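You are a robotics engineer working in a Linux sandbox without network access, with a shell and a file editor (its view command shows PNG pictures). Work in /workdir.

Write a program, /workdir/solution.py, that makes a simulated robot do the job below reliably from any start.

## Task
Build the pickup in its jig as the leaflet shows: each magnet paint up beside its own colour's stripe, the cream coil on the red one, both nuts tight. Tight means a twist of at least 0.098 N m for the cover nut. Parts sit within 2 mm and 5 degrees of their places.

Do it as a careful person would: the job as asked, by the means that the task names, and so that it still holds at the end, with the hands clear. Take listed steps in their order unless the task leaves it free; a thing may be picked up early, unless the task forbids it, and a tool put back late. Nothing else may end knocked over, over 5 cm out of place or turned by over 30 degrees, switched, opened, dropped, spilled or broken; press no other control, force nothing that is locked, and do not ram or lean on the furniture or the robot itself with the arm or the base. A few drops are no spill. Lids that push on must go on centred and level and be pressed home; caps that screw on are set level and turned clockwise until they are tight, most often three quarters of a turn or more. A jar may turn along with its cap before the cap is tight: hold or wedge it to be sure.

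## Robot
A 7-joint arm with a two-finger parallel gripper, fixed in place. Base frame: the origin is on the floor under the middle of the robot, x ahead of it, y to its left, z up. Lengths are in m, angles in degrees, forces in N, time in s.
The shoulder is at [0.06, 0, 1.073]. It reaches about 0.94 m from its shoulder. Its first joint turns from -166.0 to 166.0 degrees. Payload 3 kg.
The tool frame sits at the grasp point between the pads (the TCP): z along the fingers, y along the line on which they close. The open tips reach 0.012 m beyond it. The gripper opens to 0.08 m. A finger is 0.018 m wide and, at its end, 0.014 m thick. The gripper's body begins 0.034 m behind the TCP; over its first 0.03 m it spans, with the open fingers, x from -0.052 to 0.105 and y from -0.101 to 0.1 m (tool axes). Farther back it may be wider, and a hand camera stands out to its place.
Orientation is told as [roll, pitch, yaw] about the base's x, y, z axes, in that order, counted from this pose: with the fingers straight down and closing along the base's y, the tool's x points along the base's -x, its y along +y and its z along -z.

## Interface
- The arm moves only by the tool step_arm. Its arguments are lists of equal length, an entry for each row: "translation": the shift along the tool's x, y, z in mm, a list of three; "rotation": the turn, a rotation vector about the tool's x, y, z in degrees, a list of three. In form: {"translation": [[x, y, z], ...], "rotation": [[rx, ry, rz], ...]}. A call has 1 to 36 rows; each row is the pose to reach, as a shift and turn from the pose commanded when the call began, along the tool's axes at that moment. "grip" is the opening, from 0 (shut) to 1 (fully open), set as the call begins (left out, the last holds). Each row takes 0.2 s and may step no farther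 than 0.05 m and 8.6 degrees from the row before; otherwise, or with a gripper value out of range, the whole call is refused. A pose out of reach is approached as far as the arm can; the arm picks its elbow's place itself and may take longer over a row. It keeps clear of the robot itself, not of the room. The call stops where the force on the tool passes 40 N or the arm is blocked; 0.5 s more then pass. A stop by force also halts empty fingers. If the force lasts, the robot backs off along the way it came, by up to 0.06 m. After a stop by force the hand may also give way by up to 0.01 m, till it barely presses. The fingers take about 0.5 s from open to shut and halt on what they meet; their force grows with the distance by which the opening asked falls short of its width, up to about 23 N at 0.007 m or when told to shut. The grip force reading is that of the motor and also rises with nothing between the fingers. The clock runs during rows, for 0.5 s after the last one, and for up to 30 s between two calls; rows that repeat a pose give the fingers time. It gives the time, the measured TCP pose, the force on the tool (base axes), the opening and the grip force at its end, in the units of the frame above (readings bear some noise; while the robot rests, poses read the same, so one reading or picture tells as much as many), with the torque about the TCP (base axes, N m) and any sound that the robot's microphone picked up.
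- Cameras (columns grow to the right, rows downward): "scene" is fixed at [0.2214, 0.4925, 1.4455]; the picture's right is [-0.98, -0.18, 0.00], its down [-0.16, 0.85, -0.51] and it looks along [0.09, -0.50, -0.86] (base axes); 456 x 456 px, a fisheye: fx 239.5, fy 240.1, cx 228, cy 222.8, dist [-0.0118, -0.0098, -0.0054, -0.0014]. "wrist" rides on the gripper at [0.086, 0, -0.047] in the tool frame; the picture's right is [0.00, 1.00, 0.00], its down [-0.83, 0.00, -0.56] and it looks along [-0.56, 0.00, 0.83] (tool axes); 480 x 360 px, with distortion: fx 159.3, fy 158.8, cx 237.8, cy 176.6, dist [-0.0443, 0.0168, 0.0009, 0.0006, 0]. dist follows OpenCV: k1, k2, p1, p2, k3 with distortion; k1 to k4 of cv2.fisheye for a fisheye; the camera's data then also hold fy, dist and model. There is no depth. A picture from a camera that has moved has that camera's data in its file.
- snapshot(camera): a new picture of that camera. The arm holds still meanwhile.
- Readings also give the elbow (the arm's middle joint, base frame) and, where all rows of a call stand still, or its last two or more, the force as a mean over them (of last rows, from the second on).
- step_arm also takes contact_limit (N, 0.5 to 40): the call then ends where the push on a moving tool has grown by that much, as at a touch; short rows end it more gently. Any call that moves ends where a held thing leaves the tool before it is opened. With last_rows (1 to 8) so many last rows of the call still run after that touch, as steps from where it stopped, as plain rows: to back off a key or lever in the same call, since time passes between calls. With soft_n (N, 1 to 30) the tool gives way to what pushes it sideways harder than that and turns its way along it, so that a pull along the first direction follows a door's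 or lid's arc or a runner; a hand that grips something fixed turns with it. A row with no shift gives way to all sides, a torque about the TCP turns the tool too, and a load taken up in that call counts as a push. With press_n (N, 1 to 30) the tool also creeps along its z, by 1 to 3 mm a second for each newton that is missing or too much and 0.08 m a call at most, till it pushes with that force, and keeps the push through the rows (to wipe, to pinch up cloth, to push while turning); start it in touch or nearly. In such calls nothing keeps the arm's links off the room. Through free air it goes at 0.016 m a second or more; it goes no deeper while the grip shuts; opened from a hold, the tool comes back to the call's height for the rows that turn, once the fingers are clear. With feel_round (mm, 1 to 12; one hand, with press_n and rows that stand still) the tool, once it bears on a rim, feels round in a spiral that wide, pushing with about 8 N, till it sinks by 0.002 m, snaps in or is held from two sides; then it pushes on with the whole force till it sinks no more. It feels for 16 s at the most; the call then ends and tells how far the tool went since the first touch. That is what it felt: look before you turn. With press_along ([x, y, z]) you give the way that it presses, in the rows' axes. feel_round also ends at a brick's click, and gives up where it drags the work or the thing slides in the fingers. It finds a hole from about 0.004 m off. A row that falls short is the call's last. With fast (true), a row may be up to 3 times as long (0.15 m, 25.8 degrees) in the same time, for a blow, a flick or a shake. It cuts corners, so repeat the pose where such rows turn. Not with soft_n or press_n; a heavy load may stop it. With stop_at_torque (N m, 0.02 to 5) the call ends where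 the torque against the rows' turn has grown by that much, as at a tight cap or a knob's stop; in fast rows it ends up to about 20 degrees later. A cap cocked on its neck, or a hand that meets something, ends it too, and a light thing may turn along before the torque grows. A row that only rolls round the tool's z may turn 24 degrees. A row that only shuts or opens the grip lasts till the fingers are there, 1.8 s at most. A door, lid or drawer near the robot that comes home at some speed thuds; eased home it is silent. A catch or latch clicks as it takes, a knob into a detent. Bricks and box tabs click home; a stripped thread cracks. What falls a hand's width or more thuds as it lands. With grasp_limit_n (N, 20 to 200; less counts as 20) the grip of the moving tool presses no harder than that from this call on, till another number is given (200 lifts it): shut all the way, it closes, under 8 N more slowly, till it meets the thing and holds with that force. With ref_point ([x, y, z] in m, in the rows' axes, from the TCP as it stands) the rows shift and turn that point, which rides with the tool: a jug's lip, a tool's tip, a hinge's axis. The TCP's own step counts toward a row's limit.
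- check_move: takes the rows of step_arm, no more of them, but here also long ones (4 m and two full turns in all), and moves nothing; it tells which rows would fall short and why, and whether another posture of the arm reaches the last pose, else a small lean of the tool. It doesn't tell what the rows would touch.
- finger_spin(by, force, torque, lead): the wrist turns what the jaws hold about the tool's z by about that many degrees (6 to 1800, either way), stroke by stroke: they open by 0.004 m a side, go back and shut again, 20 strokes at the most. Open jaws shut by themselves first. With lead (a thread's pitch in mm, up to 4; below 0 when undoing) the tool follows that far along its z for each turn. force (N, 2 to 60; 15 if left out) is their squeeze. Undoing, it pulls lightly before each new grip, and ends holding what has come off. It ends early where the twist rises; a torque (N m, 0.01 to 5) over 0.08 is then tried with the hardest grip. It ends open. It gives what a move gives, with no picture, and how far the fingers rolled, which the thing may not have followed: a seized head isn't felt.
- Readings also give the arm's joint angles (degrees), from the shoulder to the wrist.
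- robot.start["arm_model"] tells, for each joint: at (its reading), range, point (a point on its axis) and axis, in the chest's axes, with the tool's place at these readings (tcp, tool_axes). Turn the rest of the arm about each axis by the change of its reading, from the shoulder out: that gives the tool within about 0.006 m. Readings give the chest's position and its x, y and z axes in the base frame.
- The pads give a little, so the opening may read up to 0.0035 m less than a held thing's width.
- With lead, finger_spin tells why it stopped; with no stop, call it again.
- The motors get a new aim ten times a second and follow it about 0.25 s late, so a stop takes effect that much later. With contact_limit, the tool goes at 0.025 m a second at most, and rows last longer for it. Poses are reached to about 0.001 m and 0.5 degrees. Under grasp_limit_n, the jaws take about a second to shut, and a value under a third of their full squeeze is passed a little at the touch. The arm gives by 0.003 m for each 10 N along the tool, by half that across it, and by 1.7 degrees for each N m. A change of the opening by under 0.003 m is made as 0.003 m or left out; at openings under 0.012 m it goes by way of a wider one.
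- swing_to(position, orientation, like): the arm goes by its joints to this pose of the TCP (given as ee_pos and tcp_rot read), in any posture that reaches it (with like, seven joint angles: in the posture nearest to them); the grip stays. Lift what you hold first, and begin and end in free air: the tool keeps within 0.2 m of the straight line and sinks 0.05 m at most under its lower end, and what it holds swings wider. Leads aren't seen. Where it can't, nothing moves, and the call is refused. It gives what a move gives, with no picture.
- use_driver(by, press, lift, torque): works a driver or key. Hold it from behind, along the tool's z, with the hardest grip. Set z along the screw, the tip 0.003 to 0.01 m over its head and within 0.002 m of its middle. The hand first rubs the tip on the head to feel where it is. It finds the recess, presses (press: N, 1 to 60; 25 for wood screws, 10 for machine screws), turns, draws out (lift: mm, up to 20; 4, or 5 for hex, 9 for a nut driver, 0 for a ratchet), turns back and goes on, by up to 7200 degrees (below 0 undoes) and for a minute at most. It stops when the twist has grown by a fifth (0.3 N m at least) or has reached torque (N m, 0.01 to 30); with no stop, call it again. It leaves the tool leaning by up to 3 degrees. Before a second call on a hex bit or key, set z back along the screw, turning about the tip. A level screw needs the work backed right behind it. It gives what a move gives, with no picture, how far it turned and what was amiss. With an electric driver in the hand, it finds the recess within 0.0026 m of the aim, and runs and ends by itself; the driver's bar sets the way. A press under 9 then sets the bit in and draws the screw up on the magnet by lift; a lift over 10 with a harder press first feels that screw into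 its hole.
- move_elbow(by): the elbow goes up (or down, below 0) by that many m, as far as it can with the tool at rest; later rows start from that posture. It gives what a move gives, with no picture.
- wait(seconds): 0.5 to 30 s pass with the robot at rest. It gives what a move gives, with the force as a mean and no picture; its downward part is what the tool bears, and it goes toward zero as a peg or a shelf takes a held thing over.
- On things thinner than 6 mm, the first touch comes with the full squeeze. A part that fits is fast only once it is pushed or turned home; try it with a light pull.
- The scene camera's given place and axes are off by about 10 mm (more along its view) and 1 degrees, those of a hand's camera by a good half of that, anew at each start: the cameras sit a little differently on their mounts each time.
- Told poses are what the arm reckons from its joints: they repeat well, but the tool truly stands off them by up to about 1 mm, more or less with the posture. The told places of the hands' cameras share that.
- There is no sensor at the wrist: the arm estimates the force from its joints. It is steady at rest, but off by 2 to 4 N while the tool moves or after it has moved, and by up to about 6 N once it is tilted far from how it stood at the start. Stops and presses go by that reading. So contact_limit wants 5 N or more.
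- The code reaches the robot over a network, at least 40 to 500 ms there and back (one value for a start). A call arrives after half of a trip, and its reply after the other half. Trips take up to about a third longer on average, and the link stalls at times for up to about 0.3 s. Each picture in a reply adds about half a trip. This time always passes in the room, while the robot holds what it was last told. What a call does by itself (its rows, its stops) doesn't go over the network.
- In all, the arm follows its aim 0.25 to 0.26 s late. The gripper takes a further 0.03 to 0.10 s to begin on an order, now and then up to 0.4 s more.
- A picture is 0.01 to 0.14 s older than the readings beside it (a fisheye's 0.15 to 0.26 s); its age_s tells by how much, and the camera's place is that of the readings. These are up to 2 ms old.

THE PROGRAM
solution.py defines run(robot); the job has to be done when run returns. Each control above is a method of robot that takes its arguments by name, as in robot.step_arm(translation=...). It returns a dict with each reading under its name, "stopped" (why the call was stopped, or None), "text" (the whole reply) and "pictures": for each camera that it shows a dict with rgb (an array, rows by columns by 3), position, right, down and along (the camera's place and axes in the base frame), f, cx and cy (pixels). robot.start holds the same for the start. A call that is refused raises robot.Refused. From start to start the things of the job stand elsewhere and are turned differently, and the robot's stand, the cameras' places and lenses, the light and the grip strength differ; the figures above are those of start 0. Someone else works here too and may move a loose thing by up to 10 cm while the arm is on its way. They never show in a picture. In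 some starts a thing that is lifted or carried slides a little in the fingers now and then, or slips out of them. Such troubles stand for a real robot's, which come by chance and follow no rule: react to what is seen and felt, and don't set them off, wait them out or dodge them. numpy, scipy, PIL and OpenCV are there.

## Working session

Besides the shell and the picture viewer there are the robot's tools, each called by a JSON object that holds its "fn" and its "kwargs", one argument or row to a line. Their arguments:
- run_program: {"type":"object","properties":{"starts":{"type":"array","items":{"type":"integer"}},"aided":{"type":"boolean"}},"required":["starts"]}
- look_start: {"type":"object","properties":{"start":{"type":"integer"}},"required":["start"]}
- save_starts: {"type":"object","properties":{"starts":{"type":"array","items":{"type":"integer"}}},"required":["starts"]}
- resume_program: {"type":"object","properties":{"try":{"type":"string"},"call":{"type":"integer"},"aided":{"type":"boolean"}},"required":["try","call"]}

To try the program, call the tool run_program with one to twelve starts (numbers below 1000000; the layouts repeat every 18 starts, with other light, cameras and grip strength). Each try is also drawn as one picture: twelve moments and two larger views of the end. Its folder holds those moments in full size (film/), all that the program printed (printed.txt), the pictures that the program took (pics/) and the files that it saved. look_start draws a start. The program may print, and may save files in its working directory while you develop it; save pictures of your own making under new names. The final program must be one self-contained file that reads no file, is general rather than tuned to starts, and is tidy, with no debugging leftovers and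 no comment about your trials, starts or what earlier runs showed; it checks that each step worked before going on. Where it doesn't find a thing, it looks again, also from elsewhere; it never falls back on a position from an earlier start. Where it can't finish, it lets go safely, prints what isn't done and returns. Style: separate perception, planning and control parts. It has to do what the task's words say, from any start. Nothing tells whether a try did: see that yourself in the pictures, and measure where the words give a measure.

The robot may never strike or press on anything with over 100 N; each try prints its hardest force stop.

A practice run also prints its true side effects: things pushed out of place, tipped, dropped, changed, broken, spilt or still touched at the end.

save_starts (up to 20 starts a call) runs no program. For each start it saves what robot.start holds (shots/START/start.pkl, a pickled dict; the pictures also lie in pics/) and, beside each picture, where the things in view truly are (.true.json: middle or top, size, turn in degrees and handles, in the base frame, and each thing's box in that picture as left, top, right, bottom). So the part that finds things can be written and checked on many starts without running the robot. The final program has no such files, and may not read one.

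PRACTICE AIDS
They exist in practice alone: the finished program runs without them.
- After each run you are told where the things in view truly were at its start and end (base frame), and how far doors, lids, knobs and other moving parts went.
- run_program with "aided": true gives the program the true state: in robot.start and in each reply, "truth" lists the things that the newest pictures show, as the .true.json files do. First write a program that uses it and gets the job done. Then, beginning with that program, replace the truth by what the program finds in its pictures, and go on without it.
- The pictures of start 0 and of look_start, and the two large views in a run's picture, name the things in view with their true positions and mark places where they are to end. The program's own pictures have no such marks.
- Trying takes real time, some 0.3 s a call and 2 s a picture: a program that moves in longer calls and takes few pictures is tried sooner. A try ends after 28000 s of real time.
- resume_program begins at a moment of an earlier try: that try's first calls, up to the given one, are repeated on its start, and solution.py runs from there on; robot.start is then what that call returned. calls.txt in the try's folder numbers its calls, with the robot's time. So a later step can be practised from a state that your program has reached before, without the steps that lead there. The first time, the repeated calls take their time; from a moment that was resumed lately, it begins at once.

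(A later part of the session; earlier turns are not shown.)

```bash
cd /workdir && cat src/p7_plan.py
```

```text
# ======================================================================================
# Planning: the leaflet's steps, and how the parts are held (mm)
# ======================================================================================

@dataclass(frozen=True, eq=False)
class Seat:
    """One part's place in the pickup, and the way in."""
    kind: Kind
    at: tuple        # in the jig's frame
    tip: float       # the fingertips over the part's underside
    hover: float     # the part over its place for the last look
    release: float   # the part over its place as the fingers open; a neighbour may keep them from going lower
    opening: float   # of the fingers as they let go


BUILD = [
    Seat(BASEPLATE, (0, 0, 0), 7, 9, -0.5, 64),
    Seat(RED_MAGNET, (0, -ROW_Y, 2), 1.5, 18, -0.5, 28),
    Seat(BLUE_MAGNET, (0, ROW_Y, 2), 2.5, 18, 4.3, 28),
    Seat(BLACK_COIL, (0, ROW_Y, 8), 7, 12, -0.5, 28),
    Seat(CREAM_COIL, (0, -ROW_Y, 8), 10.5, 18, 4.3, 28),
    *[Seat(POLE, (x, y, 8), 13, 23, 8, 15) for x in HOLE_XS for y in (ROW_Y, -ROW_Y)],
    Seat(COVER, (0, 0, 8.5), 7, 22, -1, 68),
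    *[Seat(NUT, (x, 0, 25), 4, 16, 0, 26) for x in STUD_XS],
]


NUT_TORQUE, NUT_PITCH, NUT_TURNS = 0.098, 0.7, 6.6


@dataclass(frozen=True)
class Handling:
    width: float     # between the pads
    opening: float   # of the fingers on the way down
    tips: tuple      # heights of the fingertips over the underside, best first
    fitting: list    # places of the fingers (x, y, yaw) from which the part can go into its seat
    spare: list      # further ones, good for moving it


def along(*offsets):
    return [(x, 0, yaw) for x in offsets for yaw in (0, 180)]


def around(*offsets):
    return [(*(offset * heading(yaw))[:2], yaw) for offset in offsets for yaw in range(0, 360, 15)]


HANDLING = {
    BASEPLATE: Handling(52.6, 66, (7, 10.5), along(-26, 26), along(-38, 38)),
    **dict.fromkeys(MAGNETS, Handling(22, 31, (1.5,), along(0), along(-13, 13))),
    **dict.fromkeys(COILS, Handling(22.4, 33, (7, 10.5), along(0), along(-18, 18))),
    COVER: Handling(57.6, 70, (7, 13.4), along(0), along(-20, 20)),
    POLE: Handling(9.5, 21, (13,), around(0), around(-4, 4)),
    LYING_POLE: Handling(9.5, 19, (1.8,), [], along(0, -5, 5)),
    NUT: Handling(15, 26, (4,), around(0), around(-4, 4)),
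    REST: Handling(8, 20, (8,), [], [(x, y, yaw) for x in (-29, 29) for y in (-46, -30, 0, 30, 46) for yaw in (90, 270)]),
}

# A lying pole is taken with the tool leaning one way and stood up with it leaning the other.
SCOOP_LEAN, STAND_LEAN = 40, -50
SCOOP_AT = np.array([7.8, 0.0, 16.4]) * MM


# ======================================================================================
# Planning: reach and room
# ======================================================================================

def wrist_turn(tool):
    """The tool's heading from the line out of the shoulder, unwrapped as the wrist's range has it."""
    return wrap(tool.yaw - bearing(tool.p - SHOULDER) - 45) + 45


def reach_left(tool):
    """How much farther the arm could stretch with the tool at this pose."""
    wrist, axis = tool.p - SHOULDER, tool.R[:, 2]
    return 0.719 - np.hypot(wrist @ axis - 0.207, np.linalg.norm(np.cross(wrist, axis)) - 0.088)


def strain(tool):
    """The cost of a pose to the arm; infinite where it can't be taken."""
    if reach_left(tool) < 4 * MM or not -108 < wrist_turn(tool) < 198:
        return np.inf
    return 0.3 * ((wrist_turn(tool) - 45) / 150) ** 2 + np.exp(-reach_left(tool) / (8 * MM))


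def reachable(tool, spare=3 * MM):
    """The pose, drawn in towards the shoulder as far as the arm needs."""
    while reach_left(tool) < spare:
        tool = tool.shifted(MM * (SHOULDER - tool.p) / np.linalg.norm(SHOULDER - tool.p))
    return tool


def line(start, end, step=0.03):
    """Poses from just after `start` to `end`, each within a row's limits of the one before."""
    count = int(np.ceil(max(np.linalg.norm(end.p - start.p) / step, start.angle_to(end) / 8.2, 1e-6)))
    return [start.towards(end, k / count) for k in range(1, count + 1)]


def riders(rest, things):
    """The magnets that lie on the rest."""
    return [thing for thing in things if thing.kind in MAGNETS and flat_distance(thing.pose.p, rest.pose.p) < 0.06]


def centred(pose, kind):
    """A part's pose in the tool's frame, once the pads have squared it between them."""
    middle, axes = pose.at(kind.half[2] * UP), pose.R
    if not kind.round:
        axes = Rotation.align_vectors([[0, np.sign(axes[1, 1]), 0]], [axes[:, 1]])[0].as_matrix() @ axes
    return Pose(middle * (1, 0, 1) - axes @ (kind.half[2] * UP), axes)


class Hand:
    """The room that the hand takes: its body, the fingers' sweep from `width` to `opening` (mm), and its load."""

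    def __init__(self, opening, width=None, load=None):
        inner, outer = (opening if width is None else width) / 2, opening / 2
        boxes = [((-35, -105, -250), (35, 105, -31)), ((-55, -53, -250), (108, 53, -31))]
        for side, (half, thickness, end) in product((-1, 1), ((9, 14, TIP / MM), (10, 19, 2), (12, 28, -8))):
            low, high = sorted((side * inner, side * (outer + thickness)))
            boxes.append(((-half, low, -250), (half, high, end)))
        self.low, self.high = np.array(boxes, float).transpose(1, 0, 2) * MM
        self.corners = np.array([corner for box in zip(self.low, self.high) for corner in product(*zip(*box))])
        self.load = load

    def gaps(self, tool, points):
        """The distance from each box to the nearest of the points."""
        local = tool.local(points)[:, None]
        gaps = np.linalg.norm(local - np.clip(local, self.low, self.high), axis=2).min(0, initial=1.0)
        if self.load:
            local = (tool @ self.load.pose).local(points)
            far = np.array([self.load.kind.size[0] / 2, self.load.kind.size[1] / 2, 250]) * MM
            beyond = local - np.clip(local, far * (-1, -1, 0), far)
            gaps = np.append(gaps, np.linalg.norm(beyond, axis=1).min(initial=1.0))
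        return gaps


class Planner:
    """Chooses grasps, viewpoints, free spots and routes on a surveyed bench."""

    def __init__(self, survey, snags):
        self.survey, self.snags = survey, snags
        self.bench = survey.sheet.frame

    def obstacles(self, but=(), near=None):
        points = np.vstack([self.survey.clutter] + [thing.pose.at(thing.kind.tops)
                                                    for thing in self.survey.things if thing not in but])
        return points if near is None else points[np.linalg.norm((points - near)[:, :2], axis=1) < 0.3]

    def crowding(self, tool, hand, points, least=1 * MM):
        """The cost of the hand's nearness to the points; infinite where it comes nearer than `least` to them or the bench."""
        corners = tool.at(hand.corners)
        if (corners[self.survey.depth(corners) > 0, 2] < BENCH_Z + least).any():
            return np.inf
        if hand.load:
            corners = np.vstack([corners, (tool @ hand.load.pose).at(hand.load.kind.tops[::7] * (1, 1, 0))])
        near = ((points > corners.min(0) - 0.015) & (points < corners.max(0) + 0.015)).all(1)
        gaps = hand.gaps(tool, points[near])
        return np.exp(-gaps / (3 * MM)).sum() if gaps.min() >= least else np.inf

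    def toil(self, tool):
        """The cost of a pose to the arm, and of its likeness to those that went wrong."""
        return strain(tool) + 2 * sum(flat_distance(tool.p, snag.p) < 0.02 and tool.angle_to(snag) < 20 for snag in self.snags)

    def cheapest(self, options, hand, points, least=1 * MM):
        """The best tool pose of options [(cost, pose)], or None."""
        best, best_cost = None, np.inf
        for cost, tool in sorted(((cost + self.toil(tool), tool) for cost, tool in options), key=lambda option: option[0]):
            if cost < best_cost and (cost := cost + self.crowding(tool, hand, points, least)) < best_cost:
                best, best_cost = tool, cost
        return best

    def best_grasp(self, thing, options, but=()):
        """The best of the options, as the tool's pose in the thing's frame; None if there is no room or reach."""
        handling = HANDLING[thing.kind]
        tool = self.cheapest([(cost, thing.pose @ grasp) for cost, grasp in options],
                             Hand(handling.opening, handling.width), self.obstacles([thing, *but], thing.pose.p))
        return tool and thing.pose.inverse() @ tool

    @staticmethod
    def grasp_at(handle, tip, pitch=0.0, roll=0.0):
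        x, y, yaw = handle
        axes = turn("z", yaw) @ FINGERS_DOWN @ turn("yx", (pitch, roll))
        return Pose(np.array([x, y, tip]) * MM - TIP * axes[:, 2], axes)

    def fitting_grasp(self, thing, seat, place):
        """A level grasp from which the thing can go straight to its place."""
        grasps = [self.grasp_at(handle, seat.tip) for handle in HANDLING[thing.kind].fitting]
        return self.best_grasp(thing, [(strain(self.tool_at(place, seat.kind, grasp)), grasp) for grasp in grasps])

    def any_grasp(self, thing, but=()):
        """A grasp that is good for moving the thing; the tool leans if it must."""
        handling = HANDLING[thing.kind]
        rolls = (0, -6, 6, -12, 12) if thing.kind in MAGNETS else (0,)
        options = []
        for handle, tip, pitch, roll in product(handling.fitting + handling.spare, handling.tips, range(-30, 43, 6), rolls):
            cost = 0.3 * (handle in handling.spare) + (tip != handling.tips[0]) + abs(pitch) / 15 + abs(roll) / 6
            tip = max(tip, 1.8 + 9 * abs(np.sin(np.radians(pitch))) * (thing.kind not in MAGNETS))
            options.append((cost, self.grasp_at(handle, tip, pitch, roll)))
        return self.best_grasp(thing, options, but)

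    def scoop(self, pole):
        """The leaning grasp from which a lying pole can be stood up."""
        return self.best_grasp(pole, [(0, Pose.level([0, 0, 0], yaw) @ Pose.tool(SCOOP_AT, 0, SCOOP_LEAN)) for yaw in (0, 180)])

    def blocker(self, thing):
        """A loose part without which the thing could be grasped."""
        near = [other for other in self.survey.loose if other is not thing and other.kind is not REST
                and flat_distance(other.pose.p, thing.pose.p) < 0.15]
        near.sort(key=lambda other: flat_distance(other.pose.p, thing.pose.p))
        return near[0] if near and self.any_grasp(thing, but=near) else None

    def tool_at(self, place, kind, grasp):
        """The tool's pose that puts a part, so grasped, in its place."""
        if kind.round:
            turns = [self.bench.yaw + 180 - (place @ grasp).yaw]
        else:
            turns = [0] if kind in COILS else [0, 180]
        return min((place @ Pose.level([0, 0, 0], yaw) @ grasp for yaw in turns), key=strain)

    def viewpoint(self, thing, yaw):
        """A tool pose from which the camera looks down on the thing from close by."""
        top, options = thing.pose.at_height(thing.top).p, []
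        for spin, ahead, height, lean in product(range(-180, 180, 30), np.arange(-0.1, 0.12, 0.03),
                                                 (0.045, 0.07, 0.1, 0.14), (0, 35)):
            tool = Pose.tool(top + ahead * heading(yaw + spin) + height * UP, yaw + spin, lean)
            _, down, away = (tool @ Pose(CAMERA_AT, CAMERA_AXES)).local(top)
            if -0.8 < down / away < 0.6:
                options.append((abs(spin) / 120 + 20 * abs(0.05 - ahead) + 15 * height + lean / 35, tool))
        return self.cheapest(options, Hand(FULL_GAP / MM), self.obstacles(near=top), least=10 * MM)

    def overlook(self, place, yaw, lowest):
        """A tool pose with the camera over a place and looking nearly straight down."""
        options = []
        for spin, height in product(range(-180, 180, 30), lowest + np.array([0, 0.02, 0.05, 0.1])):
            tool = Pose.tool(np.zeros(3), yaw + spin, 25)
            options.append((abs(spin) / 120 + 40 * height, tool.shifted(place + height * UP - tool.at(CAMERA_AT))))
        return self.cheapest(options, Hand(FULL_GAP / MM), self.obstacles(near=place), least=10 * MM)

    def probe(self, thing):
        """The tool's pose with the shut fingertips on the middle of a seated part."""
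        tool = Pose.tool(thing.pose.p, self.bench.yaw + 180)
        points = np.vstack([self.obstacles(near=tool.p), thing.pose.at(thing.kind.tops)])
        under = points[(np.abs(tool.local(points))[:, :2] < (9 * MM, 14 * MM)).all(1)]
        return tool.at_height(under[:, 2].max() + TIP)

    def above(self, tool, hand, least):
        """The tool lifted by `least`, or by as much more as the hand needs to be clear."""
        points = self.obstacles(near=tool.p)
        poses = [tool.lifted(by) for by in np.arange(least, 0.3, 0.004)]
        return next((pose for pose in poses if self.crowding(pose, hand, points, 5 * MM) < np.inf), poses[-1])

    def free_spots(self, kind, near, yaws):
        """Poses on the bare bench with room round a part, the handiest first."""
        tree = KDTree(self.obstacles()[:, :2])
        rim = kind.tops[::max(1, len(kind.tops) // 60)]
        spots = []
        for x, y, yaw in product(np.arange(-0.36, 0.34, 0.015), np.arange(-0.21, 0.12, 0.015), yaws):
            spot = self.bench @ Pose.level([x, y, 0], yaw)
            if self.survey.depth(spot.p) > 0.04 and flat_distance(spot.p, SHOULDER) < 0.74:
                room = tree.query(spot.at(rim)[:, :2], distance_upper_bound=0.05)[0].min()
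                if room > 0.015:
                    spots.append((flat_distance(spot.p, near) - 15 * min(room, 0.045), spot))
        return [spot for _, spot in sorted(spots, key=lambda entry: entry[0])]

    def put_down(self, load, near, suits=lambda thing: True):
        """The tool's pose that sets the load down where it has room, and if possible where it `suits` what follows."""
        handling, points, grasp = HANDLING[load.kind], self.obstacles(), load.pose.inverse()
        hand = Hand(handling.opening, handling.width)
        yaws = range(0, 360, 90)
        fallback = None
        for spot in self.free_spots(load.kind, near, yaws)[:200]:
            tool = spot @ grasp
            if strain(tool) < 0.4 and self.crowding(tool.lifted(0.012), hand, points, 6 * MM) < np.inf:
                if suits(Thing(load.kind, spot)):
                    return tool
                fallback = fallback or tool
        return fallback

    def stand_up(self, load, near):
        """The tool's pose that stands a scooped pole by the front edge, with the camera hanging over that edge."""
        front, options = self.survey.sheet.y[self.survey.front], []
        for x in np.arange(-0.4, 0.36, 0.02):
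            tool = Pose.tool(np.zeros(3), self.bench.yaw + 90, STAND_LEAN)
            foot = (tool @ load.pose).at(np.array([(-10, 0, 4.75), (10, 0, 4.75)]) * MM)
            tool = tool.shifted(self.bench.at([x, front + 0.048, 0]) - foot[foot[:, 2].argmin()])
            options.append((flat_distance(tool.p, near) + 10 * max(0.0, 0.5 - flat_distance(tool.p, SHOULDER)), tool))
        return self.cheapest(options, Hand(40, 0), self.obstacles(), least=1 * MM)

    def slide(self, rest):
        """Where the rest can be slid to bring its magnets nearer."""
        tree = KDTree(self.obstacles([rest, *riders(rest, self.survey.loose)])[:, :2])
        for distance, veer in product((0.065, 0.05, 0.035), (0, -20, 20, -40, 40)):
            shift = distance * heading(bearing(SHOULDER - rest.pose.p) + veer)
            if all(tree.query((rest.pose.at(REST.tops) + share * shift)[:, :2])[0].min() > 5 * MM for share in (0.5, 1)):
                return rest.pose.shifted(shift)
        return None

    def rough_grasp(self, fallen, tipping=False):
        """A grasp on a fallen part: the tool's pose, and the part's width and the fingers' opening (mm).

        For tipping a nut, the tool leans so that it can swing the nut's top upwards.
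        """
        kind, points, options = fallen.kind, self.obstacles(near=fallen.middle.p), []
        step = {"upright": 30, "sideways": 90}.get(fallen.lie, 180) if kind.round else 180
        spins = (180,) if tipping and step == 90 else range(0, 360, step)
        leans = (-30, -24, -18) if tipping else (0, -18, 18, 36)
        offsets = (0, -5, 5) if kind.small else (-28, 28, -38, 38) if kind is BASEPLATE else (0, -14, 14, -28, 28)
        for spin, along in product(spins, offsets):
            frame = Pose.level(fallen.middle.p, fallen.yaw + spin) @ Pose.level([along * MM, 0, 0])
            x, y, z = frame.local(fallen.skin).T / MM
            y, z = y[np.abs(x) < 9], z[np.abs(x) < 9]
            width, flank = np.ptp(y), min(z[y < y.min() + 0.5].max(), z[y > y.max() - 0.5].max())
            for depth, play, lean in product((7, 4.5, 2.8), (12, 7, 4), leans):
                tool = Pose.tool(frame.at(np.array([0, y.min() + width / 2, flank - depth]) * MM), frame.yaw, lean)
                lowest = BENCH_Z + (1.5 + 9 * abs(tool.R[2, 0])) * MM
                tool = tool.at_height(max(tool.p[2], lowest)).shifted(-TIP * tool.R[:, 2])
                cost = (abs(along) * MM / kind.half[0] + 3 / depth + 10 / play + abs(lean - leans[0]) / 15
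                        + 2 * (step == 90 and spin % 180 > 0))
                options.append((cost + self.toil(tool), tool, width, width + play))
        return next((grasp for cost, *grasp in sorted(options, key=lambda option: option[0]) if cost < np.inf
                     and grasp[2] * MM < FULL_GAP and self.crowding(grasp[0], Hand(grasp[2], grasp[1]), points) < np.inf), None)

    @staticmethod
    def rough_load(fallen, tool, tipping):
        """What stands for a roughly held part when it is set down: its flattest way, unless it is to tip over."""
        body = tool.local(fallen.skin)
        tips = np.array([(x, 0, TIP + MM) for x in (-9 * MM, 9 * MM)])
        leans = [SCOOP_LEAN] if tipping else range(-15, SCOOP_LEAN, 5)
        held = min((Pose.tool(np.zeros(3), 0, lean) for lean in leans),
                   key=lambda pose: np.ptp(pose.at(body)[:, 2]) + 0.02 * MM * pose.tilt)
        foot = np.r_[held.at(body.mean(0))[:2], held.at(np.vstack([body, tips]))[:, 2].min()]
        return Thing(fallen.kind, held.shifted(-foot).inverse())

    def way_out(self, fallen):
        """The shift that best draws a fallen part clear of its neighbours and to where it can be grasped."""
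        skin, points = fallen.skin, self.obstacles()
        barriers = KDTree(points[(points[:, 2] <= BENCH_Z) | (points[:, 2] > skin[:, 2].min() + 2 * MM), :2])
        inward = heading(bearing(self.bench.at([0, -0.1, 0]) - fallen.middle.p))

        def merit(way):
            room = np.mean([np.minimum(barriers.query((skin + by * way)[:, :2])[0] / 0.015, 1) for by in (0.01, 0.02, 0.03)])
            freed = self.rough_grasp(Fallen(fallen.kind, fallen.middle.shifted(0.03 * way))) is not None
            return room + 0.2 * freed + 0.15 * way @ inward + 0.1 * abs(way @ heading(fallen.yaw))

        return 0.03 * max((heading(fallen.yaw + spin) for spin in range(0, 360, 30)), key=merit)

    def drag(self, fallen, shift):
        """The tool's pose with the shut fingertips on a fallen part, from which they can draw it along."""
        skin, options = fallen.skin, []
        for yaw, lean, ahead, aside in product(range(0, 360, 30), (0, -12, 12, -24, 24), (0, -5, 5), (0, -9, 9)):
            tips = Pose.level(fallen.middle.p, yaw) @ Pose.level([ahead * MM, aside * MM, 0])
            x, y, z = tips.local(skin).T
            height = (z + x * np.tan(np.radians(lean)))[(np.abs(x) < 9 * MM) & (np.abs(y) < 14 * MM)].max()
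            tool = Pose.tool(tips.p + height * UP, yaw, lean)
            options.append(((abs(ahead) + abs(aside) + abs(lean)) / 10 + strain(tool.shifted(shift)),
                            tool.shifted(-TIP * tool.R[:, 2])))
        points = np.vstack([self.obstacles(near=fallen.middle.p), self.survey.clutter - shift])
        return self.cheapest(options, Hand(0), points, 0.5 * MM)

    def can_fall(self, kind, foot):
        """Whether there is bare bench for a part to fall flat at this pose."""
        flat = foot.at(kind.tops)
        return self.survey.depth(flat).min() > 0.012 and KDTree(flat[:, :2]).query(
            self.obstacles(near=foot.p)[:, :2])[0].min(initial=1) > 5 * MM

    def can_pass(self, poses, hand):
        points = self.obstacles(near=poses[0].p)
        return all(self.toil(pose) < 1.5 and self.crowding(pose, hand, points) < np.inf for pose in poses)

    def topple(self, fallen):
        """The shut fingertips' way that pushes a part off its edge, a magnet onto its bare side; None without room."""
        _, height, thickness = 2 * fallen.kind.half
        foot, yaw = fallen.middle.at_height(BENCH_Z).p, bearing(-fallen.middle.R[:, 2])
        for way, spin in product((yaw,) if fallen.kind in MAGNETS else (yaw, yaw + 180), (0, 180)):
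            touch = foot - (thickness / 2 + 9 * MM) * heading(way) + (height - 4 * MM + TIP) * UP
            keys = [Pose.tool(touch + ahead * MM * heading(way) + rise * MM * UP, way + spin)
                    for ahead, rise in ((-5, 0), (0, 0), (8, 5), (22, 4))]
            flat = Pose.level(foot + (thickness + height) / 2 * heading(way), way + 90)
            if self.can_fall(fallen.kind, flat) and self.can_pass(keys, Hand(0)):
                return keys[:1] + [pose for start, end in zip(keys, keys[1:]) for pose in line(start, end, 2.5 * MM)]
        return None

    def somersault(self, fallen):
        """The tool's way that takes a magnet by one end and stands it past upright on the other; None without room."""
        length, grasp = 2 * fallen.kind.half[0], self.grasp_at((86, 0, 180), 2.7, -8)
        for yaw in (fallen.yaw, fallen.yaw + 180):
            foot = Pose.level(fallen.middle.p - length / 2 * heading(yaw), yaw).at_height(BENCH_Z)
            poses = [foot @ Pose(angle / 50 * MM * UP, turn("y", -angle)) @ grasp for angle in np.linspace(0, 100, 26)]
            sideways = -0.6 < heading(yaw) @ heading(bearing(foot.p - SHOULDER)) < 0.3    # as the wrist bends only so far back
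            flat = foot @ Pose.level([-0.6 * length, 0, 0])
            if sideways and self.can_fall(fallen.kind, flat) and self.can_pass(poses, Hand(31, 22)):
                return poses
        return None

    def route(self, start, end, hand):
        """The lowest way between two poses that keeps clear of everything; None if there is none."""
        spin = wrist_turn(end) - wrist_turn(start) + wrap(bearing(end.p - SHOULDER) - bearing(start.p - SHOULDER))
        unspun = Pose(end.p, turn("z", -spin) @ end.R)
        count = int(np.ceil(max(np.linalg.norm(end.p - start.p) / 0.015, (abs(spin) + start.angle_to(unspun)) / 4, 1)))
        points = self.obstacles()
        for height in np.arange(min(start.p[2], end.p[2]), BENCH_Z + 0.4, 0.008):
            first, last = (pose.at_height(max(height, pose.p[2])) for pose in (start, end))
            way = [reachable(Pose(first.towards(last, share).p, turn("z", spin * share) @ start.towards(unspun, share).R))
                   for share in np.linspace(0, 1, count + 1)]
            if all(self.crowding(pose, hand, points, 10 * MM) < np.inf for pose in way):
                return line(start, first) + way[:-1:2] + [last] + line(last, end)
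        return None
```

```bash
cd /workdir && cat src/p1_camera.py src/p2_view.py src/p3_edges.py
```

```text
"""Builds the five-string pickup in its jig, following the leaflet.

The file has four parts: geometry of the work, perception, planning and control.
Lengths are in metres and angles in degrees, in the robot's base frame unless stated.
"""
from contextlib import suppress
from copy import copy
from dataclasses import dataclass, field
from functools import cache, cached_property, lru_cache
from itertools import product

import cv2
import numpy as np
from scipy import ndimage
from scipy.optimize import least_squares
from scipy.spatial import KDTree
from scipy.spatial.transform import Rotation

MM = 0.001
UP = np.array([0.0, 0.0, 1.0])
BENCH_Z = 0.74
SHOULDER = np.array([0.06, 0.0, 1.073])

# The hand: nominal camera mount (columns: right, down, along) and fingers, in the tool frame.
CAMERA_AT = np.array([0.086, 0.0, -0.047])
CAMERA_AXES = Rotation.from_euler("y", -34.15, degrees=True).as_matrix() @ np.array(
    [[0.0, -1.0, 0.0], [1.0, 0.0, 0.0], [0.0, 0.0, 1.0]])
FINGERS_DOWN = np.diag([-1.0, 1.0, -1.0])
TIP = 12.3 * MM
FULL_GAP = 0.08


def turn(axis, degrees):
    return Rotation.from_euler(axis, degrees, degrees=True).as_matrix()


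def wrap(angle, period=360.0):
    return (angle + period / 2) % period - period / 2


def heading(yaw):
    return np.array([np.cos(np.radians(yaw)), np.sin(np.radians(yaw)), 0.0])


def bearing(vector):
    return float(np.degrees(np.arctan2(vector[1], vector[0])))


def flat_distance(a, b):
    return float(np.hypot(a[0] - b[0], a[1] - b[1]))


@dataclass(frozen=True)
class Pose:
    """A rigid placement: origin p and axes R."""
    p: np.ndarray
    R: np.ndarray = field(default_factory=lambda: np.eye(3))

    @staticmethod
    def level(p, yaw=0.0):
        return Pose(np.array(p, float), turn("z", yaw))

    @staticmethod
    def tool(p, yaw, lean=0.0):
        """Fingers down, the camera looking along yaw; a positive lean raises the camera's side."""
        return Pose(np.array(p, float), turn("z", yaw) @ FINGERS_DOWN @ turn("y", lean))

    def __matmul__(self, other):
        return Pose(self.p + self.R @ other.p, self.R @ other.R)

    def inverse(self):
        return Pose(-self.R.T @ self.p, self.R.T)

    def at(self, points):
        return np.asarray(points, float) @ self.R.T + self.p

    def local(self, points):
        return (np.asarray(points, float) - self.p) @ self.R

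    def shifted(self, by):
        return Pose(self.p + by, self.R)

    def lifted(self, by):
        return self.shifted(by * UP)

    def at_height(self, z):
        return self.lifted(z - self.p[2])

    def towards(self, other, share):
        """The pose that lies this share of the way to another."""
        swing = Rotation.from_matrix(self.R.T @ other.R).as_rotvec()
        return Pose(self.p + share * (other.p - self.p), self.R @ Rotation.from_rotvec(share * swing).as_matrix())

    def angle_to(self, other):
        return float(np.degrees(Rotation.from_matrix(self.R.T @ other.R).magnitude()))

    @property
    def yaw(self):
        """Heading of the frame, read from its y axis, so that it suits parts and the tool alike."""
        return wrap(bearing(self.R[:, 1]) - 90.0)

    @property
    def tilt(self):
        return float(np.degrees(np.arccos(min(1.0, abs(self.R[2, 2])))))


# ======================================================================================
# Perception: pictures
# ======================================================================================

class View:
    """A picture with its camera; `mount` corrects the told place (3 shifts, 3 turns, the arm's height)."""

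    def __init__(self, picture, mount=np.zeros(7), gap=FULL_GAP):
        self.lens = picture
        self.gap = gap
        self.rgb = picture["rgb"].astype(np.float32)
        left, _, right = np.linalg.svd(np.array([picture[k] for k in ("right", "down", "along")], float).T)
        self.told = Pose(np.array(picture["position"], float), left @ right)
        self.remount(mount)

    def remount(self, mount):
        told = self.told.lifted(mount[6])
        self.tool = told @ Pose(CAMERA_AT, CAMERA_AXES).inverse()
        self.camera = told @ Pose(np.array(mount[:3]), Rotation.from_rotvec(mount[3:6]).as_matrix())

    def project(self, points):
        q = self.camera.local(points)
        depth = np.maximum(q[..., 2], 1e-4)
        x, y = q[..., 0] / depth, q[..., 1] / depth
        r2 = x * x + y * y
        if self.lens["model"] == "fisheye":
            theta = np.arctan(np.sqrt(r2))
            bent = theta * (1 + sum(k * theta ** (2 * i + 2) for i, k in enumerate(self.lens["dist"])))
            x, y = (c * bent / np.sqrt(r2 + 1e-12) for c in (x, y))
        else:
            k1, k2, p1, p2, k3 = self.lens["dist"]
            radial = 1 + r2 * (k1 + r2 * (k2 + r2 * k3))
            x, y = (x * radial + 2 * p1 * x * y + p2 * (r2 + 2 * x * x),
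                    y * radial + p1 * (r2 + 2 * y * y) + 2 * p2 * x * y)
        pixels = np.stack([self.lens["f"] * x + self.lens["cx"], self.lens["fy"] * y + self.lens["cy"]], -1)
        return np.clip(pixels, -5000, 5000)

    def sample(self, pixels):
        pixels = pixels.astype(np.float32)
        return cv2.remap(self.rgb, pixels[..., 0], pixels[..., 1], cv2.INTER_CUBIC, borderMode=cv2.BORDER_REPLICATE)

    @cached_property
    def bench_tint(self):
        """Tint of the bare bench, which is the bluer part of what lies before the camera."""
        middle = Pose.level(self.camera.p + 0.1 * self.camera.R[:, 2]).at_height(BENCH_Z)
        colours, seen = Sheet(middle, 0.25, 0.25, 5 * MM).lay(self)
        tints = tint_of(colours)[seen]
        warmth = tints[:, 1] - tints[:, 2]
        return np.median(tints[warmth <= np.quantile(warmth, 0.3)], 0).astype(np.float32)

    def sees(self, points, margin=4):
        """Which points are in the picture and not behind the hand."""
        pixels = self.project(points)
        height, width = self.rgb.shape[:2]
        seen = (pixels > margin).all(-1) & (pixels[..., 0] < width - 1 - margin) & (pixels[..., 1] < height - 1 - margin)
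        if self.lens["model"] == "fisheye":
            return seen & (np.hypot(pixels[..., 0] - width / 2, pixels[..., 1] - height / 2) < 0.55 * width)
        eye = self.tool.local(self.camera.p)
        ray = self.tool.local(points) - eye
        ray = np.where(np.abs(ray) < 1e-9, 1e-9, ray)
        half = self.gap / 2
        hand = [((-0.04, -0.11, -0.08), (0.024, 0.11, -0.031))]
        for side in (-1, 1):
            hand += [((-0.011, side * (half - 0.002), -0.012), (0.011, side * (half + 0.016), TIP + 0.002)),
                     ((-0.013, side * (half - 0.001), -0.04), (0.013, side * (half + 0.028), -0.006))]
        for one, other in hand:
            a, b = (np.array(one) - eye) / ray, (np.array(other) - eye) / ray
            enter, leave = np.minimum(a, b).max(-1), np.maximum(a, b).min(-1)
            seen &= ~((enter < leave) & (enter > 0) & (enter < 1))
        return seen


def tint_of(rgb):
    """Log brightness, redness and blueness; exposure and colour cast only add constants to these."""
    red, green, blue = np.moveaxis(np.log(np.maximum(rgb, 0) + 8.0), -1, 0)
    return np.stack([(red + green + blue) / 3, red - green, blue - green], -1)


def ramp(value, low, high):
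    return np.clip((value - low) / (high - low), 0.0, 1.0).astype(np.float32)


class Sheet:
    """A level grid in the plane of `frame`, on which pictures are laid out as if seen from above."""

    def __init__(self, frame, half_x, half_y, cell):
        self.frame, self.cell = frame, cell
        self.x, self.y = (np.arange(-count, count + 1) * cell
                          for count in (2 * round(half_x / cell / 2), 2 * round(half_y / cell / 2)))
        x, y = np.meshgrid(self.x, self.y)
        self.points = frame.at(np.stack([x, y, np.zeros_like(x)], -1))

    def lay(self, view, z=None):
        """The picture's colours at height z, and where it shows anything."""
        knots = self.points[::4, ::4] + (0 if z is None else z - self.frame.p[2]) * UP
        coarse = np.dstack([view.project(knots), view.sees(knots)]).astype(np.float32)
        fine = cv2.warpAffine(coarse, 4 * np.eye(2, 3), (len(self.x), len(self.y)))
        return view.sample(fine[..., :2]), fine[..., 2] > 0.6

    def index(self, points):
        """Column and row (fractional) of points."""
        local = self.frame.local(points)
        return np.stack([(local[..., 0] - self.x[0]) / self.cell, (local[..., 1] - self.y[0]) / self.cell], -1)

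    def cells(self, index):
        """The nearest cells to such columns and rows, for looking up a layer."""
        return tuple(np.clip(index[..., k] + 0.5, 0, len(ticks) - 1).astype(int) for k, ticks in ((1, self.y), (0, self.x)))

    def search(self, layers, score, yaws, count=1, apart=0.05):
        """Best placements [(score, pose)] of a pattern; score(mean) rates it by means of named layers over rectangles."""
        shape = self.points.shape[:2]
        size = int(np.hypot(*shape)) + 1
        centre = np.array(shape[::-1]) / 2 - 0.5
        best, best_yaw = np.full(shape, -np.inf, np.float32), np.zeros(shape, np.float32)
        for yaw in yaws:
            spin = cv2.getRotationMatrix2D(tuple(centre), float(yaw), 1.0)
            spin[:, 2] += size / 2 - centre
            turned = {}

            def mean(layer, x, y, length, width):
                if layer not in turned:
                    turned[layer] = cv2.warpAffine(layers[layer].astype(np.float32), spin, (size, size))
                box = tuple(2 * int(side * MM / self.cell / 2) + 1 for side in (length, width))
                shift = (-round(y * MM / self.cell), -round(x * MM / self.cell))
                return np.roll(cv2.blur(turned[layer], box), shift, (0, 1))

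            rated = cv2.warpAffine(score(mean).astype(np.float32), spin, shape[::-1],
                                   flags=cv2.INTER_LINEAR | cv2.WARP_INVERSE_MAP)
            best_yaw[rated > best] = yaw
            best = np.maximum(best, rated)
        return [(value, Pose.level(self.points[spot], self.frame.yaw + best_yaw[spot]))
                for value, spot in self.peaks(best, count, apart)]

    def covered(self, pose, length, width):
        """The cells under a rectangle (mm) centred on the pose."""
        corners = np.array([(-1, -1, 0), (1, -1, 0), (1, 1, 0), (-1, 1, 0)]) * (length, width, 0) * MM / 2
        cells = np.zeros(self.points.shape[:2], np.uint8)
        outline = np.round(16 * self.index(Pose.level(pose.p, pose.yaw).at(corners))).astype(np.int32)
        return cv2.fillConvexPoly(cells, outline, 1, shift=4) > 0

    def blank(self):
        return np.zeros(self.points.shape[:2], bool)

    def shrunk(self, cells, radius):
        return cv2.erode(cells.astype(np.uint8), self.disc(radius)) > 0

    def opened(self, cells, radius):
        """The cells without their parts that are too narrow for a disc."""
        return cv2.morphologyEx(cells.astype(np.uint8), cv2.MORPH_OPEN, self.disc(radius)) > 0

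    def disc(self, radius):
        cells = 2 * round(radius / self.cell) + 1
        return cv2.getStructuringElement(cv2.MORPH_ELLIPSE, (cells, cells))

    def peaks(self, rated, count, apart):
        rated, found = rated.copy(), []
        for _ in range(count):
            spot = np.unravel_index(np.argmax(rated), rated.shape)
            found.append((float(rated[spot]), spot))
            cv2.circle(rated, (int(spot[1]), int(spot[0])), round(apart / self.cell), -1e9, -1)
        return found


# ======================================================================================
# Perception: fitting outlines to pictures
# ======================================================================================

@dataclass
class Edges:
    """Points on a thing's edges, with the way each runs and how the tint on its left differs from its right."""
    points: np.ndarray
    along: np.ndarray
    contrast: np.ndarray

    def __add__(self, other):
        return Edges(*(np.vstack(pair) for pair in zip(vars(self).values(), vars(other).values())))

    def only(self, keep):
        return Edges(*(column[keep] for column in vars(self).values()))

    def turned_from(self, eye):
        """Which points of a counter-clockwise rim lie on the side that faces away from `eye`."""
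        return (np.cross(self.along, UP) * (self.points - eye)).sum(1) > 0

    def far_side(self, eye):
        return self.only(self.turned_from(eye))

    def near_side(self, eye):
        return self.only(~self.turned_from(eye))


BRIGHTER, DARKER = np.array([1.0, 0.0, 0.0]), np.array([-1.0, 0.0, 0.0])
REDDER, BLUER = np.array([0.0, 1.0, 0.0]), np.array([0.0, -0.7, 0.7])
WARMER, YELLOWER = -BLUER, np.array([0.0, 0.0, -1.0])
EITHER = np.zeros(3)


def stroke(corners, contrast, spacing=2.5, inset=1.2):
    """Edges along a chain of corners given in mm."""
    points, along = [], []
    for a, b in zip(np.array(corners[:-1], float), np.array(corners[1:], float)):
        length = np.linalg.norm(b - a)
        for s in np.linspace(inset, length - inset, max(2, round(length / spacing))):
            points.append((a + (b - a) * s / length) * MM)
            along.append((b - a) / length)
    return Edges(np.array(points), np.array(along), np.tile(contrast, (len(points), 1)))


def oblong(x, y, z, length, width, contrast):
    corners = [(x + i * length / 2, y + j * width / 2, z) for i, j in ((-1, -1), (1, -1), (1, 1), (-1, 1), (-1, -1))]
    return joined([stroke(corners[k:k + 2], contrast, spacing=min(3.0, (length, width)[k % 2] / 8)) for k in range(4)])


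def ring(x, y, z, radius, contrast, count=24, arc=(0, 360)):
    angle = np.radians(np.linspace(*arc, count, endpoint=False) + (arc[1] - arc[0]) / count / 2)
    points = np.c_[x + radius * np.cos(angle), y + radius * np.sin(angle), np.full(count, z)] * MM
    return Edges(points, np.c_[-np.sin(angle), np.cos(angle), 0 * angle], np.tile(contrast, (count, 1)))


def flanks(x, y, low, high, radius, eye, contrast):
    """The two sides of an upright cylinder, as seen from `eye`."""
    towards = eye / MM - (x, y, 0)
    spread = np.degrees(np.arccos(radius / max(np.hypot(*towards[:2]), radius)))
    right, left = (np.array([x, y, 0]) + radius * heading(bearing(towards) + way * spread) for way in (1, -1))
    return (stroke([right + low * UP, right + high * UP], contrast, spacing=1.5)
            + stroke([left + high * UP, left + low * UP], contrast, spacing=1.5))


def joined(edges):
    return sum(edges[1:], edges[0])


@dataclass
class Trace:
    """Where a picture shows a thing's edges: for each model point the pixel, the normal and a weight."""
    view: View
    points: np.ndarray
    pixels: np.ndarray
    normals: np.ndarray
    weights: np.ndarray

    def misfit(self, pose):
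        return ((self.view.project(pose.at(self.points)) - self.pixels) * self.normals).sum(1)


def trace_edges(view, edges, pose, reach):
    """Looks across each projected edge, `reach` pixels either way, for the step of the right kind."""
    edges = edges.only(view.sees(pose.at(edges.points)))
    if not len(edges.points):
        return Trace(view, edges.points, np.zeros((0, 2)), np.zeros((0, 2)), np.zeros(0))
    pixels = view.project(pose.at(edges.points))
    tangent = view.project(pose.at(edges.points + 1e-4 * edges.along)) - pixels
    tangent /= np.linalg.norm(tangent, axis=1, keepdims=True) + 1e-12
    normals = np.c_[tangent[:, 1], -tangent[:, 0]]
    steps = np.arange(-round(4 * reach) - 8, round(4 * reach) + 9) / 4
    across = pixels[:, None] + steps[:, None] * normals[:, None]
    profile = sum(view.sample(across + k * tangent[:, None]) for k in (-1, 0, 1)) / 3
    profile = ndimage.gaussian_filter1d(profile, 2.4, axis=1)
    slope = np.linalg.norm(np.gradient(profile, 0.25, axis=1), axis=2)
    change = (np.gradient(tint_of(profile), axis=1) * edges.contrast[:, None]).sum(2)
    crest = (slope >= np.roll(slope, 1, 1)) & (slope > np.roll(slope, -1, 1)) & (change >= 0) & (np.abs(steps) <= reach)
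    merit = np.where(crest, slope * np.exp(-0.5 * (steps / reach) ** 2), 0.0)
    row, best = np.arange(len(pixels)), np.clip(merit.argmax(1), 1, len(steps) - 2)
    before, peak, after = (slope[row, best + k] for k in (-1, 0, 1))
    offset = steps[best] + np.clip((before - after) / np.minimum(before - 2 * peak + after, -1e-6), -2, 2) / 8
    return Trace(view, edges.points, pixels + offset[:, None] * normals, normals,
                 np.where(merit.max(1) > 0, peak / (peak + 4.0), 0.0))


def nudged(pose, change):
    """The pose shifted (mm) and turned (degrees) along its own axes."""
    return pose @ Pose(np.array(change[:3]) * MM, Rotation.from_rotvec(change[3:], degrees=True).as_matrix())


LYING_FLAT = (20, 20, 0, 0, 0, 20)
ANY_WAY = (10, 10, 10, 10, 10, 10)


def fit_pose(views, outline, pose, freedom=LYING_FLAT, reaches=(3.0, 2.0, 1.5)):
    """Fits `outline(eye)` to the views; freedom is the doubt on each axis. Gives the pose and the share of edges met."""
    free = np.flatnonzero(freedom)
    doubt = np.array(freedom, float)[free]

    def posed(values):
        change = np.zeros(6)
        change[free] = values
        return nudged(pose, change)

    def traces(values, reach):
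        now = posed(values)
        return [trace_edges(view, outline(now.local(view.camera.p)), now, reach) for view in views]

    values = np.zeros(len(free))
    for reach in reaches:
        found = traces(values, reach)

        def residuals(values):
            misfits = np.concatenate([trace.misfit(posed(values)) * trace.weights for trace in found])
            tempered = np.sign(misfits) * reach / 4 * np.sqrt(np.log1p((4 * misfits / reach) ** 2))
            return np.r_[tempered, 0.5 * values / doubt]

        values = least_squares(residuals, values, max_nfev=25).x
    return posed(values), share_met(views, outline, posed(values))


def share_met(views, outline, pose):
    """The share of the outline's points at which the views show an edge."""
    traces = [trace_edges(view, outline(pose.local(view.camera.p)), pose, 2.5) for view in views]
    met = np.concatenate([(np.abs(trace.misfit(pose)) < 0.8) & (trace.weights > 0.25) for trace in traces])
    return float(met.sum() / max(len(met), 12))
```

```bash
cd /workdir && cat src/p4_jig.py src/p5_parts.py
```

```text
# ======================================================================================
# Perception: the jig, and the hand camera's true mount
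# ======================================================================================

JIG_Z = BENCH_Z + 12 * MM
JIG_STRIPES = oblong(0, -43, 0, 120, 10, REDDER) + oblong(0, 43, 0, 120, 10, BLUER)


def bench_frame(jig):
    """The jig's frame on the bench top, turned so that y points away from the robot."""
    return Pose.level(jig.p, jig.yaw + 180 * (jig.R[:, 1] @ (jig.p - SHOULDER) < 0)).at_height(BENCH_Z)


def spot_jig(view, sheet=None, yaws=range(0, 360, 5)):
    """Likely places [(score, pose)] of the jig: a pale plate between a red and a blue stripe."""
    if sheet is None:
        middle = view.camera.p + 0.45 * view.camera.R[:, 2]
        sheet = Sheet(Pose.level([middle[0], middle[1], JIG_Z]), 0.6, 0.6, 4 * MM)
    colours, seen = sheet.lay(view)
    tint = tint_of(colours)
    light, red, blue = np.moveaxis(tint, -1, 0) * seen
    layers = dict(light=light, red=red, blue=blue - red, seen=seen)

    def score(mean):
        def over(layer, *box):
            return mean(layer, *box) / np.maximum(mean("seen", *box), 0.2)

        plate, near, far = (0, 0, 130, 44), (0, -43, 116, 7), (0, 43, 116, 7)
        ends = (over("red", -80, -43, 20, 7) + over("red", 80, -43, 20, 7)) / 2
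        cues = [over("red", *near) - np.maximum(over("red", *plate), ends), over("blue", *far) - over("blue", *plate),
                over("light", *plate) - np.maximum(over("light", *far), over("light", *near)) + 0.2]
        shown = np.minimum.reduce([mean("seen", *box) for box in (plate, near, far)])
        return (0.7 * np.minimum.reduce(cues) + 0.3 * cues[0]) * ramp(shown, 0.3, 0.7)

    return sheet.search(layers, score, yaws, count=3, apart=0.1)


def anchored(view, jig):
    """The view, moved to where the jig's stripes show that it was taken."""
    seen, met = fit_pose([view], lambda eye: JIG_STRIPES, jig, (1, 1, 0.7, 0.25, 0.25, 0.25), (5, 3, 2))
    correction, moved = jig @ seen.inverse(), copy(view)
    moved.camera, moved.tool = correction @ view.camera, correction @ view.tool
    return moved if met > 0.6 and np.linalg.norm(moved.tool.p - view.tool.p) < 2.5 * MM else view


def stripes_in(view, pose, freedom):
    """The jig's pose at which the view shows its stripes, near the given one, and the share of their edges met."""
    return fit_pose([view], lambda eye: JIG_STRIPES, pose, freedom, (7, 5, 3, 2))


def calibrate(views, jig):
    """The mount correction and jig pose that explain the views best, and how many of these bear them out."""
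    def unpack(values):
        return (np.r_[values[:3] * MM, np.radians(values[3:6]), values[6] * MM],
                nudged(jig.at_height(JIG_Z), np.r_[values[7:9], 0, 0, 0, values[9]]))

    def misfits(values, traces):
        mount, pose = unpack(values)
        for view in views:
            view.remount(mount)
        return np.concatenate([trace.misfit(pose) * trace.weights for trace in traces] + [[1.5 * values[6]]])

    values = np.zeros(10)
    for spread in (12 * MM, 0, 0):
        traces, pose = [], unpack(values)[1]
        misfits(values, traces)
        for view in views:
            starts = [spot_jig(view, Sheet(pose.lifted(by), 0.14, 0.1, 1.5 * MM), range(-4, 5, 2))[0][1]
                      for by in (-spread, 0, spread)] if spread else [pose]
            seen, met = max((stripes_in(view, start, (10, 10, 10, 1, 1, 5)) for start in starts), key=lambda fit: fit[1])
            if met > 0.6:
                traces.append(trace_edges(view, JIG_STRIPES, seen, 1.5))
        for tolerance in (2.0, 0.4):
            values = least_squares(misfits, values, args=(traces,), loss="soft_l1", f_scale=tolerance).x
    misfits(values, traces)
    mount, pose = unpack(values)
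    return mount, pose, sum(np.median(np.abs(trace.misfit(pose))) < 0.7 for trace in traces)

# ======================================================================================
# Perception: what the parts look like (mm, from the middle of each part's underside)
# ======================================================================================

STUD_XS = (-61.0, 61.0)
ROW_Y = 12.8
HOLE_XS = (-36, -18, 0, 18, 36)


def studs_outline(eye):
    return joined([flanks(x, 0, 10, 23.1, 4.4, eye, YELLOWER) + ring(x, 0, 23.1, 4.4, YELLOWER).far_side(eye)
                   for x in STUD_XS])


def baseplate_outline(eye):
    rim = oblong(0, 0, 14.2, 100.6, 52.6, EITHER).far_side(eye)
    foot = oblong(0, 0, 0, 100.6, 52.6, EITHER).near_side(eye)
    return (rim.only((np.abs(rim.points[:, 0]) > 17 * MM) & (np.abs(rim.points[:, 1]) > 9 * MM))
            + foot.only(np.abs(foot.points[:, 1]) > 9 * MM) + studs_outline(eye))


def magnet_outline(paint):
    return lambda eye: oblong(0, 0, 6.1, 94.0, 19.4, paint)


def coil_outline(shade):
    def outline(eye):
        top = oblong(0, 0, 14.2, 95.3, 22.4, shade)
        top = top.only((np.abs(top.points[:, 0]) < 37 * MM) | (np.abs(top.points[:, 1]) < 3 * MM))
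        holes = [ring(x, 0, 14.2, 4.95, DARKER) for x in HOLE_XS]
        return joined([top if shade is BRIGHTER else top.far_side(eye)] + holes)
    return outline


def cover_outline(eye):
    sides = oblong(0, 0, 16.6, 105.1, 57.6, DARKER).far_side(eye) + oblong(0, 0, 0, 105.1, 57.6, DARKER).near_side(eye)
    holes = [ring(x, y, 16.6, 5.57, DARKER, 16) for x in HOLE_XS for y in (-ROW_Y, ROW_Y)]
    holes += [ring(x, 0, 16.6, 2.6, EITHER, 12) for x in STUD_XS]
    return joined([sides.only(np.abs(sides.points[:, 1]) > 17 * MM)] + holes)


def nut_outline(eye):
    return ring(0, 0, 11, 7.5, BRIGHTER + YELLOWER, 32) + ring(0, 0, 11, 2.2, DARKER, 12)


def tumbled_nut_outline(eye):
    """From the nut's middle, whichever way up it is."""
    face = np.copysign(5.5, eye[2])
    return (ring(0, 0, face, 7.5, EITHER) + ring(0, 0, face, 2.2, DARKER, 12)
            + ring(0, 0, -face, 7.5, EITHER).near_side(eye) + flanks(0, 0, -5.5, 5.5, 7.5, eye, YELLOWER))


def lying_pole_outline(eye):
    return oblong(0, 0, 7.5, 20, 7.2, WARMER)


def rest_outline(eye):
    return oblong(0, 0, 5, 120, 96, WARMER).far_side(eye) + oblong(0, 0, 0, 120, 96, WARMER).near_side(eye)


def holder_outline(eye):
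    return joined([ring(k * 33, y, 16, 5.3, DARKER, 12) for k in range(-2, 3) for y in (-18, 18)])


def bar(material, length, width):
    """Pattern of a bar: terms (weight, material, x, y, length, width)."""
    return [(1, material, 0, 0, length - 3, width - 3)] + [
        term for side in (-1, 1) for term in ((-0.3, material, 0, side * (width / 2 + 5), length, 4),
                                              (-0.2, material, side * (length / 2 + 5), 0, 4, width))]


def spot(material, diameter):
    """Pattern of a disc."""
    return [(1.45, material, 0, 0, 0.7 * diameter, 0.7 * diameter), (-1.5, material, 0, 0, 2 * diameter, 2 * diameter)]


@dataclass(frozen=True, eq=False)
class Kind:
    name: str
    size: tuple
    outline: object = None
    pattern: list = ()
    face: float = 15     # the height at which the pattern shows
    blocks: list = ()    # (x, y, length, width, top), where the plain box of `size` is too coarse
    body: tuple = ()     # its size without its ears

    @property
    def round(self):
        return self.size[0] == self.size[1]

    @property
    def small(self):
        return self.size[0] <= 20

    @property
    def part(self):
        """The kind of part that it is, however it lies."""
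        return POLE if self is LYING_POLE else self

    @property
    def solid(self):
        return self.blocks or [(0, 0, *self.size)]

    @cached_property
    def tops(self):
        """Points (m) spread over the upper faces."""
        points = np.array([(x + along, y + across, top) for x, y, length, width, top in self.solid
                           for along in np.linspace(-length / 2, length / 2, int(length / 3) + 2)
                           for across in np.linspace(-width / 2, width / 2, int(width / 3) + 2)])
        if self.round:
            points[:, :2] /= np.maximum(2 * np.linalg.norm(points[:, :2], axis=1, keepdims=True) / self.size[0], 1)
        return points * MM

    @property
    def half(self):
        """Half the size of the body, in m."""
        return np.array(self.body or self.size) * MM / 2

    @cache
    def skin(self, grown=0.0):
        """Points all over the body, from its middle, and their outward normals, as long as their areas (mm2)."""
        half = self.half / MM + grown
        spacing = max(2.0, np.sqrt(8 * half @ np.roll(half, 1) / 450))
        points, normals = [], []
        for axis, side in product(range(3), (-1, 1)):
            ticks = [np.arange(1 - count, count, 2) / count for count in np.ceil(2 * half / spacing)]
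            ticks[axis] = [side]
            face = np.array(list(product(*ticks))) * half
            outward, area = np.tile(side * np.eye(3)[axis], (len(face), 1)), 4 * half.prod() / half[axis] / len(face)
            radius = np.linalg.norm(face[:, :2], axis=1, keepdims=True)
            if self.round and axis < 2:
                outward, area = face * (1, 1, 0) / radius, area * np.pi / 4
                face = face * UP + half[0] * outward
            keep = (radius[:, 0] < half[0]) | (axis < 2) | (not self.round)
            points.append(face[keep] * MM)
            normals.append(outward[keep] * area)
        return np.vstack(points), np.vstack(normals)


def mirrored(*blocks):
    """The blocks with their mirror images in both axes."""
    return sorted({(i * x, j * y, *size) for x, y, *size in blocks for i in (-1, 1) for j in (-1, 1)})


BASEPLATE = Kind("baseplate", (136, 52.6, 36), baseplate_outline,
                 bar("pale", 101, 53) + [(0.4, "brass", x, 0, 10, 10) for x in STUD_XS], 8,
                 mirrored((0, 0, 101, 53, 2), (59.5, 0, 17, 16, 2), (33.6, 25.5, 33.6, 1.8, 14.2), (33.6, 0, 33.6, 1.8, 14.2),
                          (49.5, 0, 1.8, 53, 14.2), (61, 0, 9, 9, 23.1), (61, 0, 4, 4, 36)), body=(101, 53, 14.2))
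RED_MAGNET = Kind("red magnet", (96, 22, 6), magnet_outline(REDDER), bar("red", 94, 20), 6)
BLUE_MAGNET = Kind("blue magnet", (96, 22, 6), magnet_outline(BLUER), bar("blue", 94, 20), 6)
MAGNETS = (RED_MAGNET, BLUE_MAGNET)
CREAM_COIL = Kind("cream coil", (96, 22.4, 14), coil_outline(BRIGHTER),
                  bar("pale", 96, 23) + [(-0.1, "pale", x, 0, 5, 5) for x in HOLE_XS] + [(0.3, "pale", 0, 0, 90, 20)])
BLACK_COIL = Kind("black coil", (96, 22.4, 14), coil_outline(DARKER), bar("dark", 96, 23))
COILS = (CREAM_COIL, BLACK_COIL)
COVER = Kind("cover", (142, 57.6, 16.6), cover_outline, [(1, "dark", 0, 0, 101, 54)] + [
    (weight, "dark", side * x, side * y, length, width) for side in (-1, 1)
    for weight, x, y, length, width in ((-0.3, 0, 35, 105, 4), (0.1, 62, 0, 12, 12))], 15,
             [(0, 0, 106, 58, 16.6), (0, 0, 142, 26, 16.6)], body=(105, 57.6, 16.6))
REST = Kind("magnet rest", (120, 96, 14), rest_outline, bar("wood or paint", 120, 96), 8,
            mirrored((0, 0, 120, 96, 5), (29, 0, 8, 96, 14)))
HOLDER = Kind("pole holder", (170, 76, 16), holder_outline, bar("wood", 170, 76))
JIG = Kind("jig", (186, 100, 12), blocks=mirrored((0, 0, 186, 100, 12), (37, 29.8, 22, 5, 17), (71, 0, 5, 24, 17)))
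NUT = Kind("nut", (15, 15, 11), nut_outline, spot("brass", 15), 11)
POLE = Kind("pole piece", (9.5, 9.5, 20), face=20)
LYING_POLE = Kind("lying pole piece", (20, 9.5, 9.5), lying_pole_outline, bar("steel", 20, 9), 8)


@dataclass(eq=False)
class Thing:
    kind: Kind
    pose: Pose
    belief: float = 1.0

    @property
    def top(self):
        return self.pose.p[2] + self.kind.size[2] * MM

    def plan(self, sheet, margin=0.0):
        """The cells under each of its blocks, with the height of the block's top."""
        return [(sheet.covered(self.pose @ Pose.level([x * MM, y * MM, 0]), length + 2 * margin, width + 2 * margin),
                 self.pose.p[2] + top * MM) for x, y, length, width, top in self.kind.solid]

    def footprint(self, sheet, margin=0.0):
        return np.any([cells for cells, _ in self.plan(sheet, margin)], 0)


def footprints(things, sheet, margin=0.0):
    return np.any([sheet.blank()] + [thing.footprint(sheet, margin) for thing in things], 0)
```

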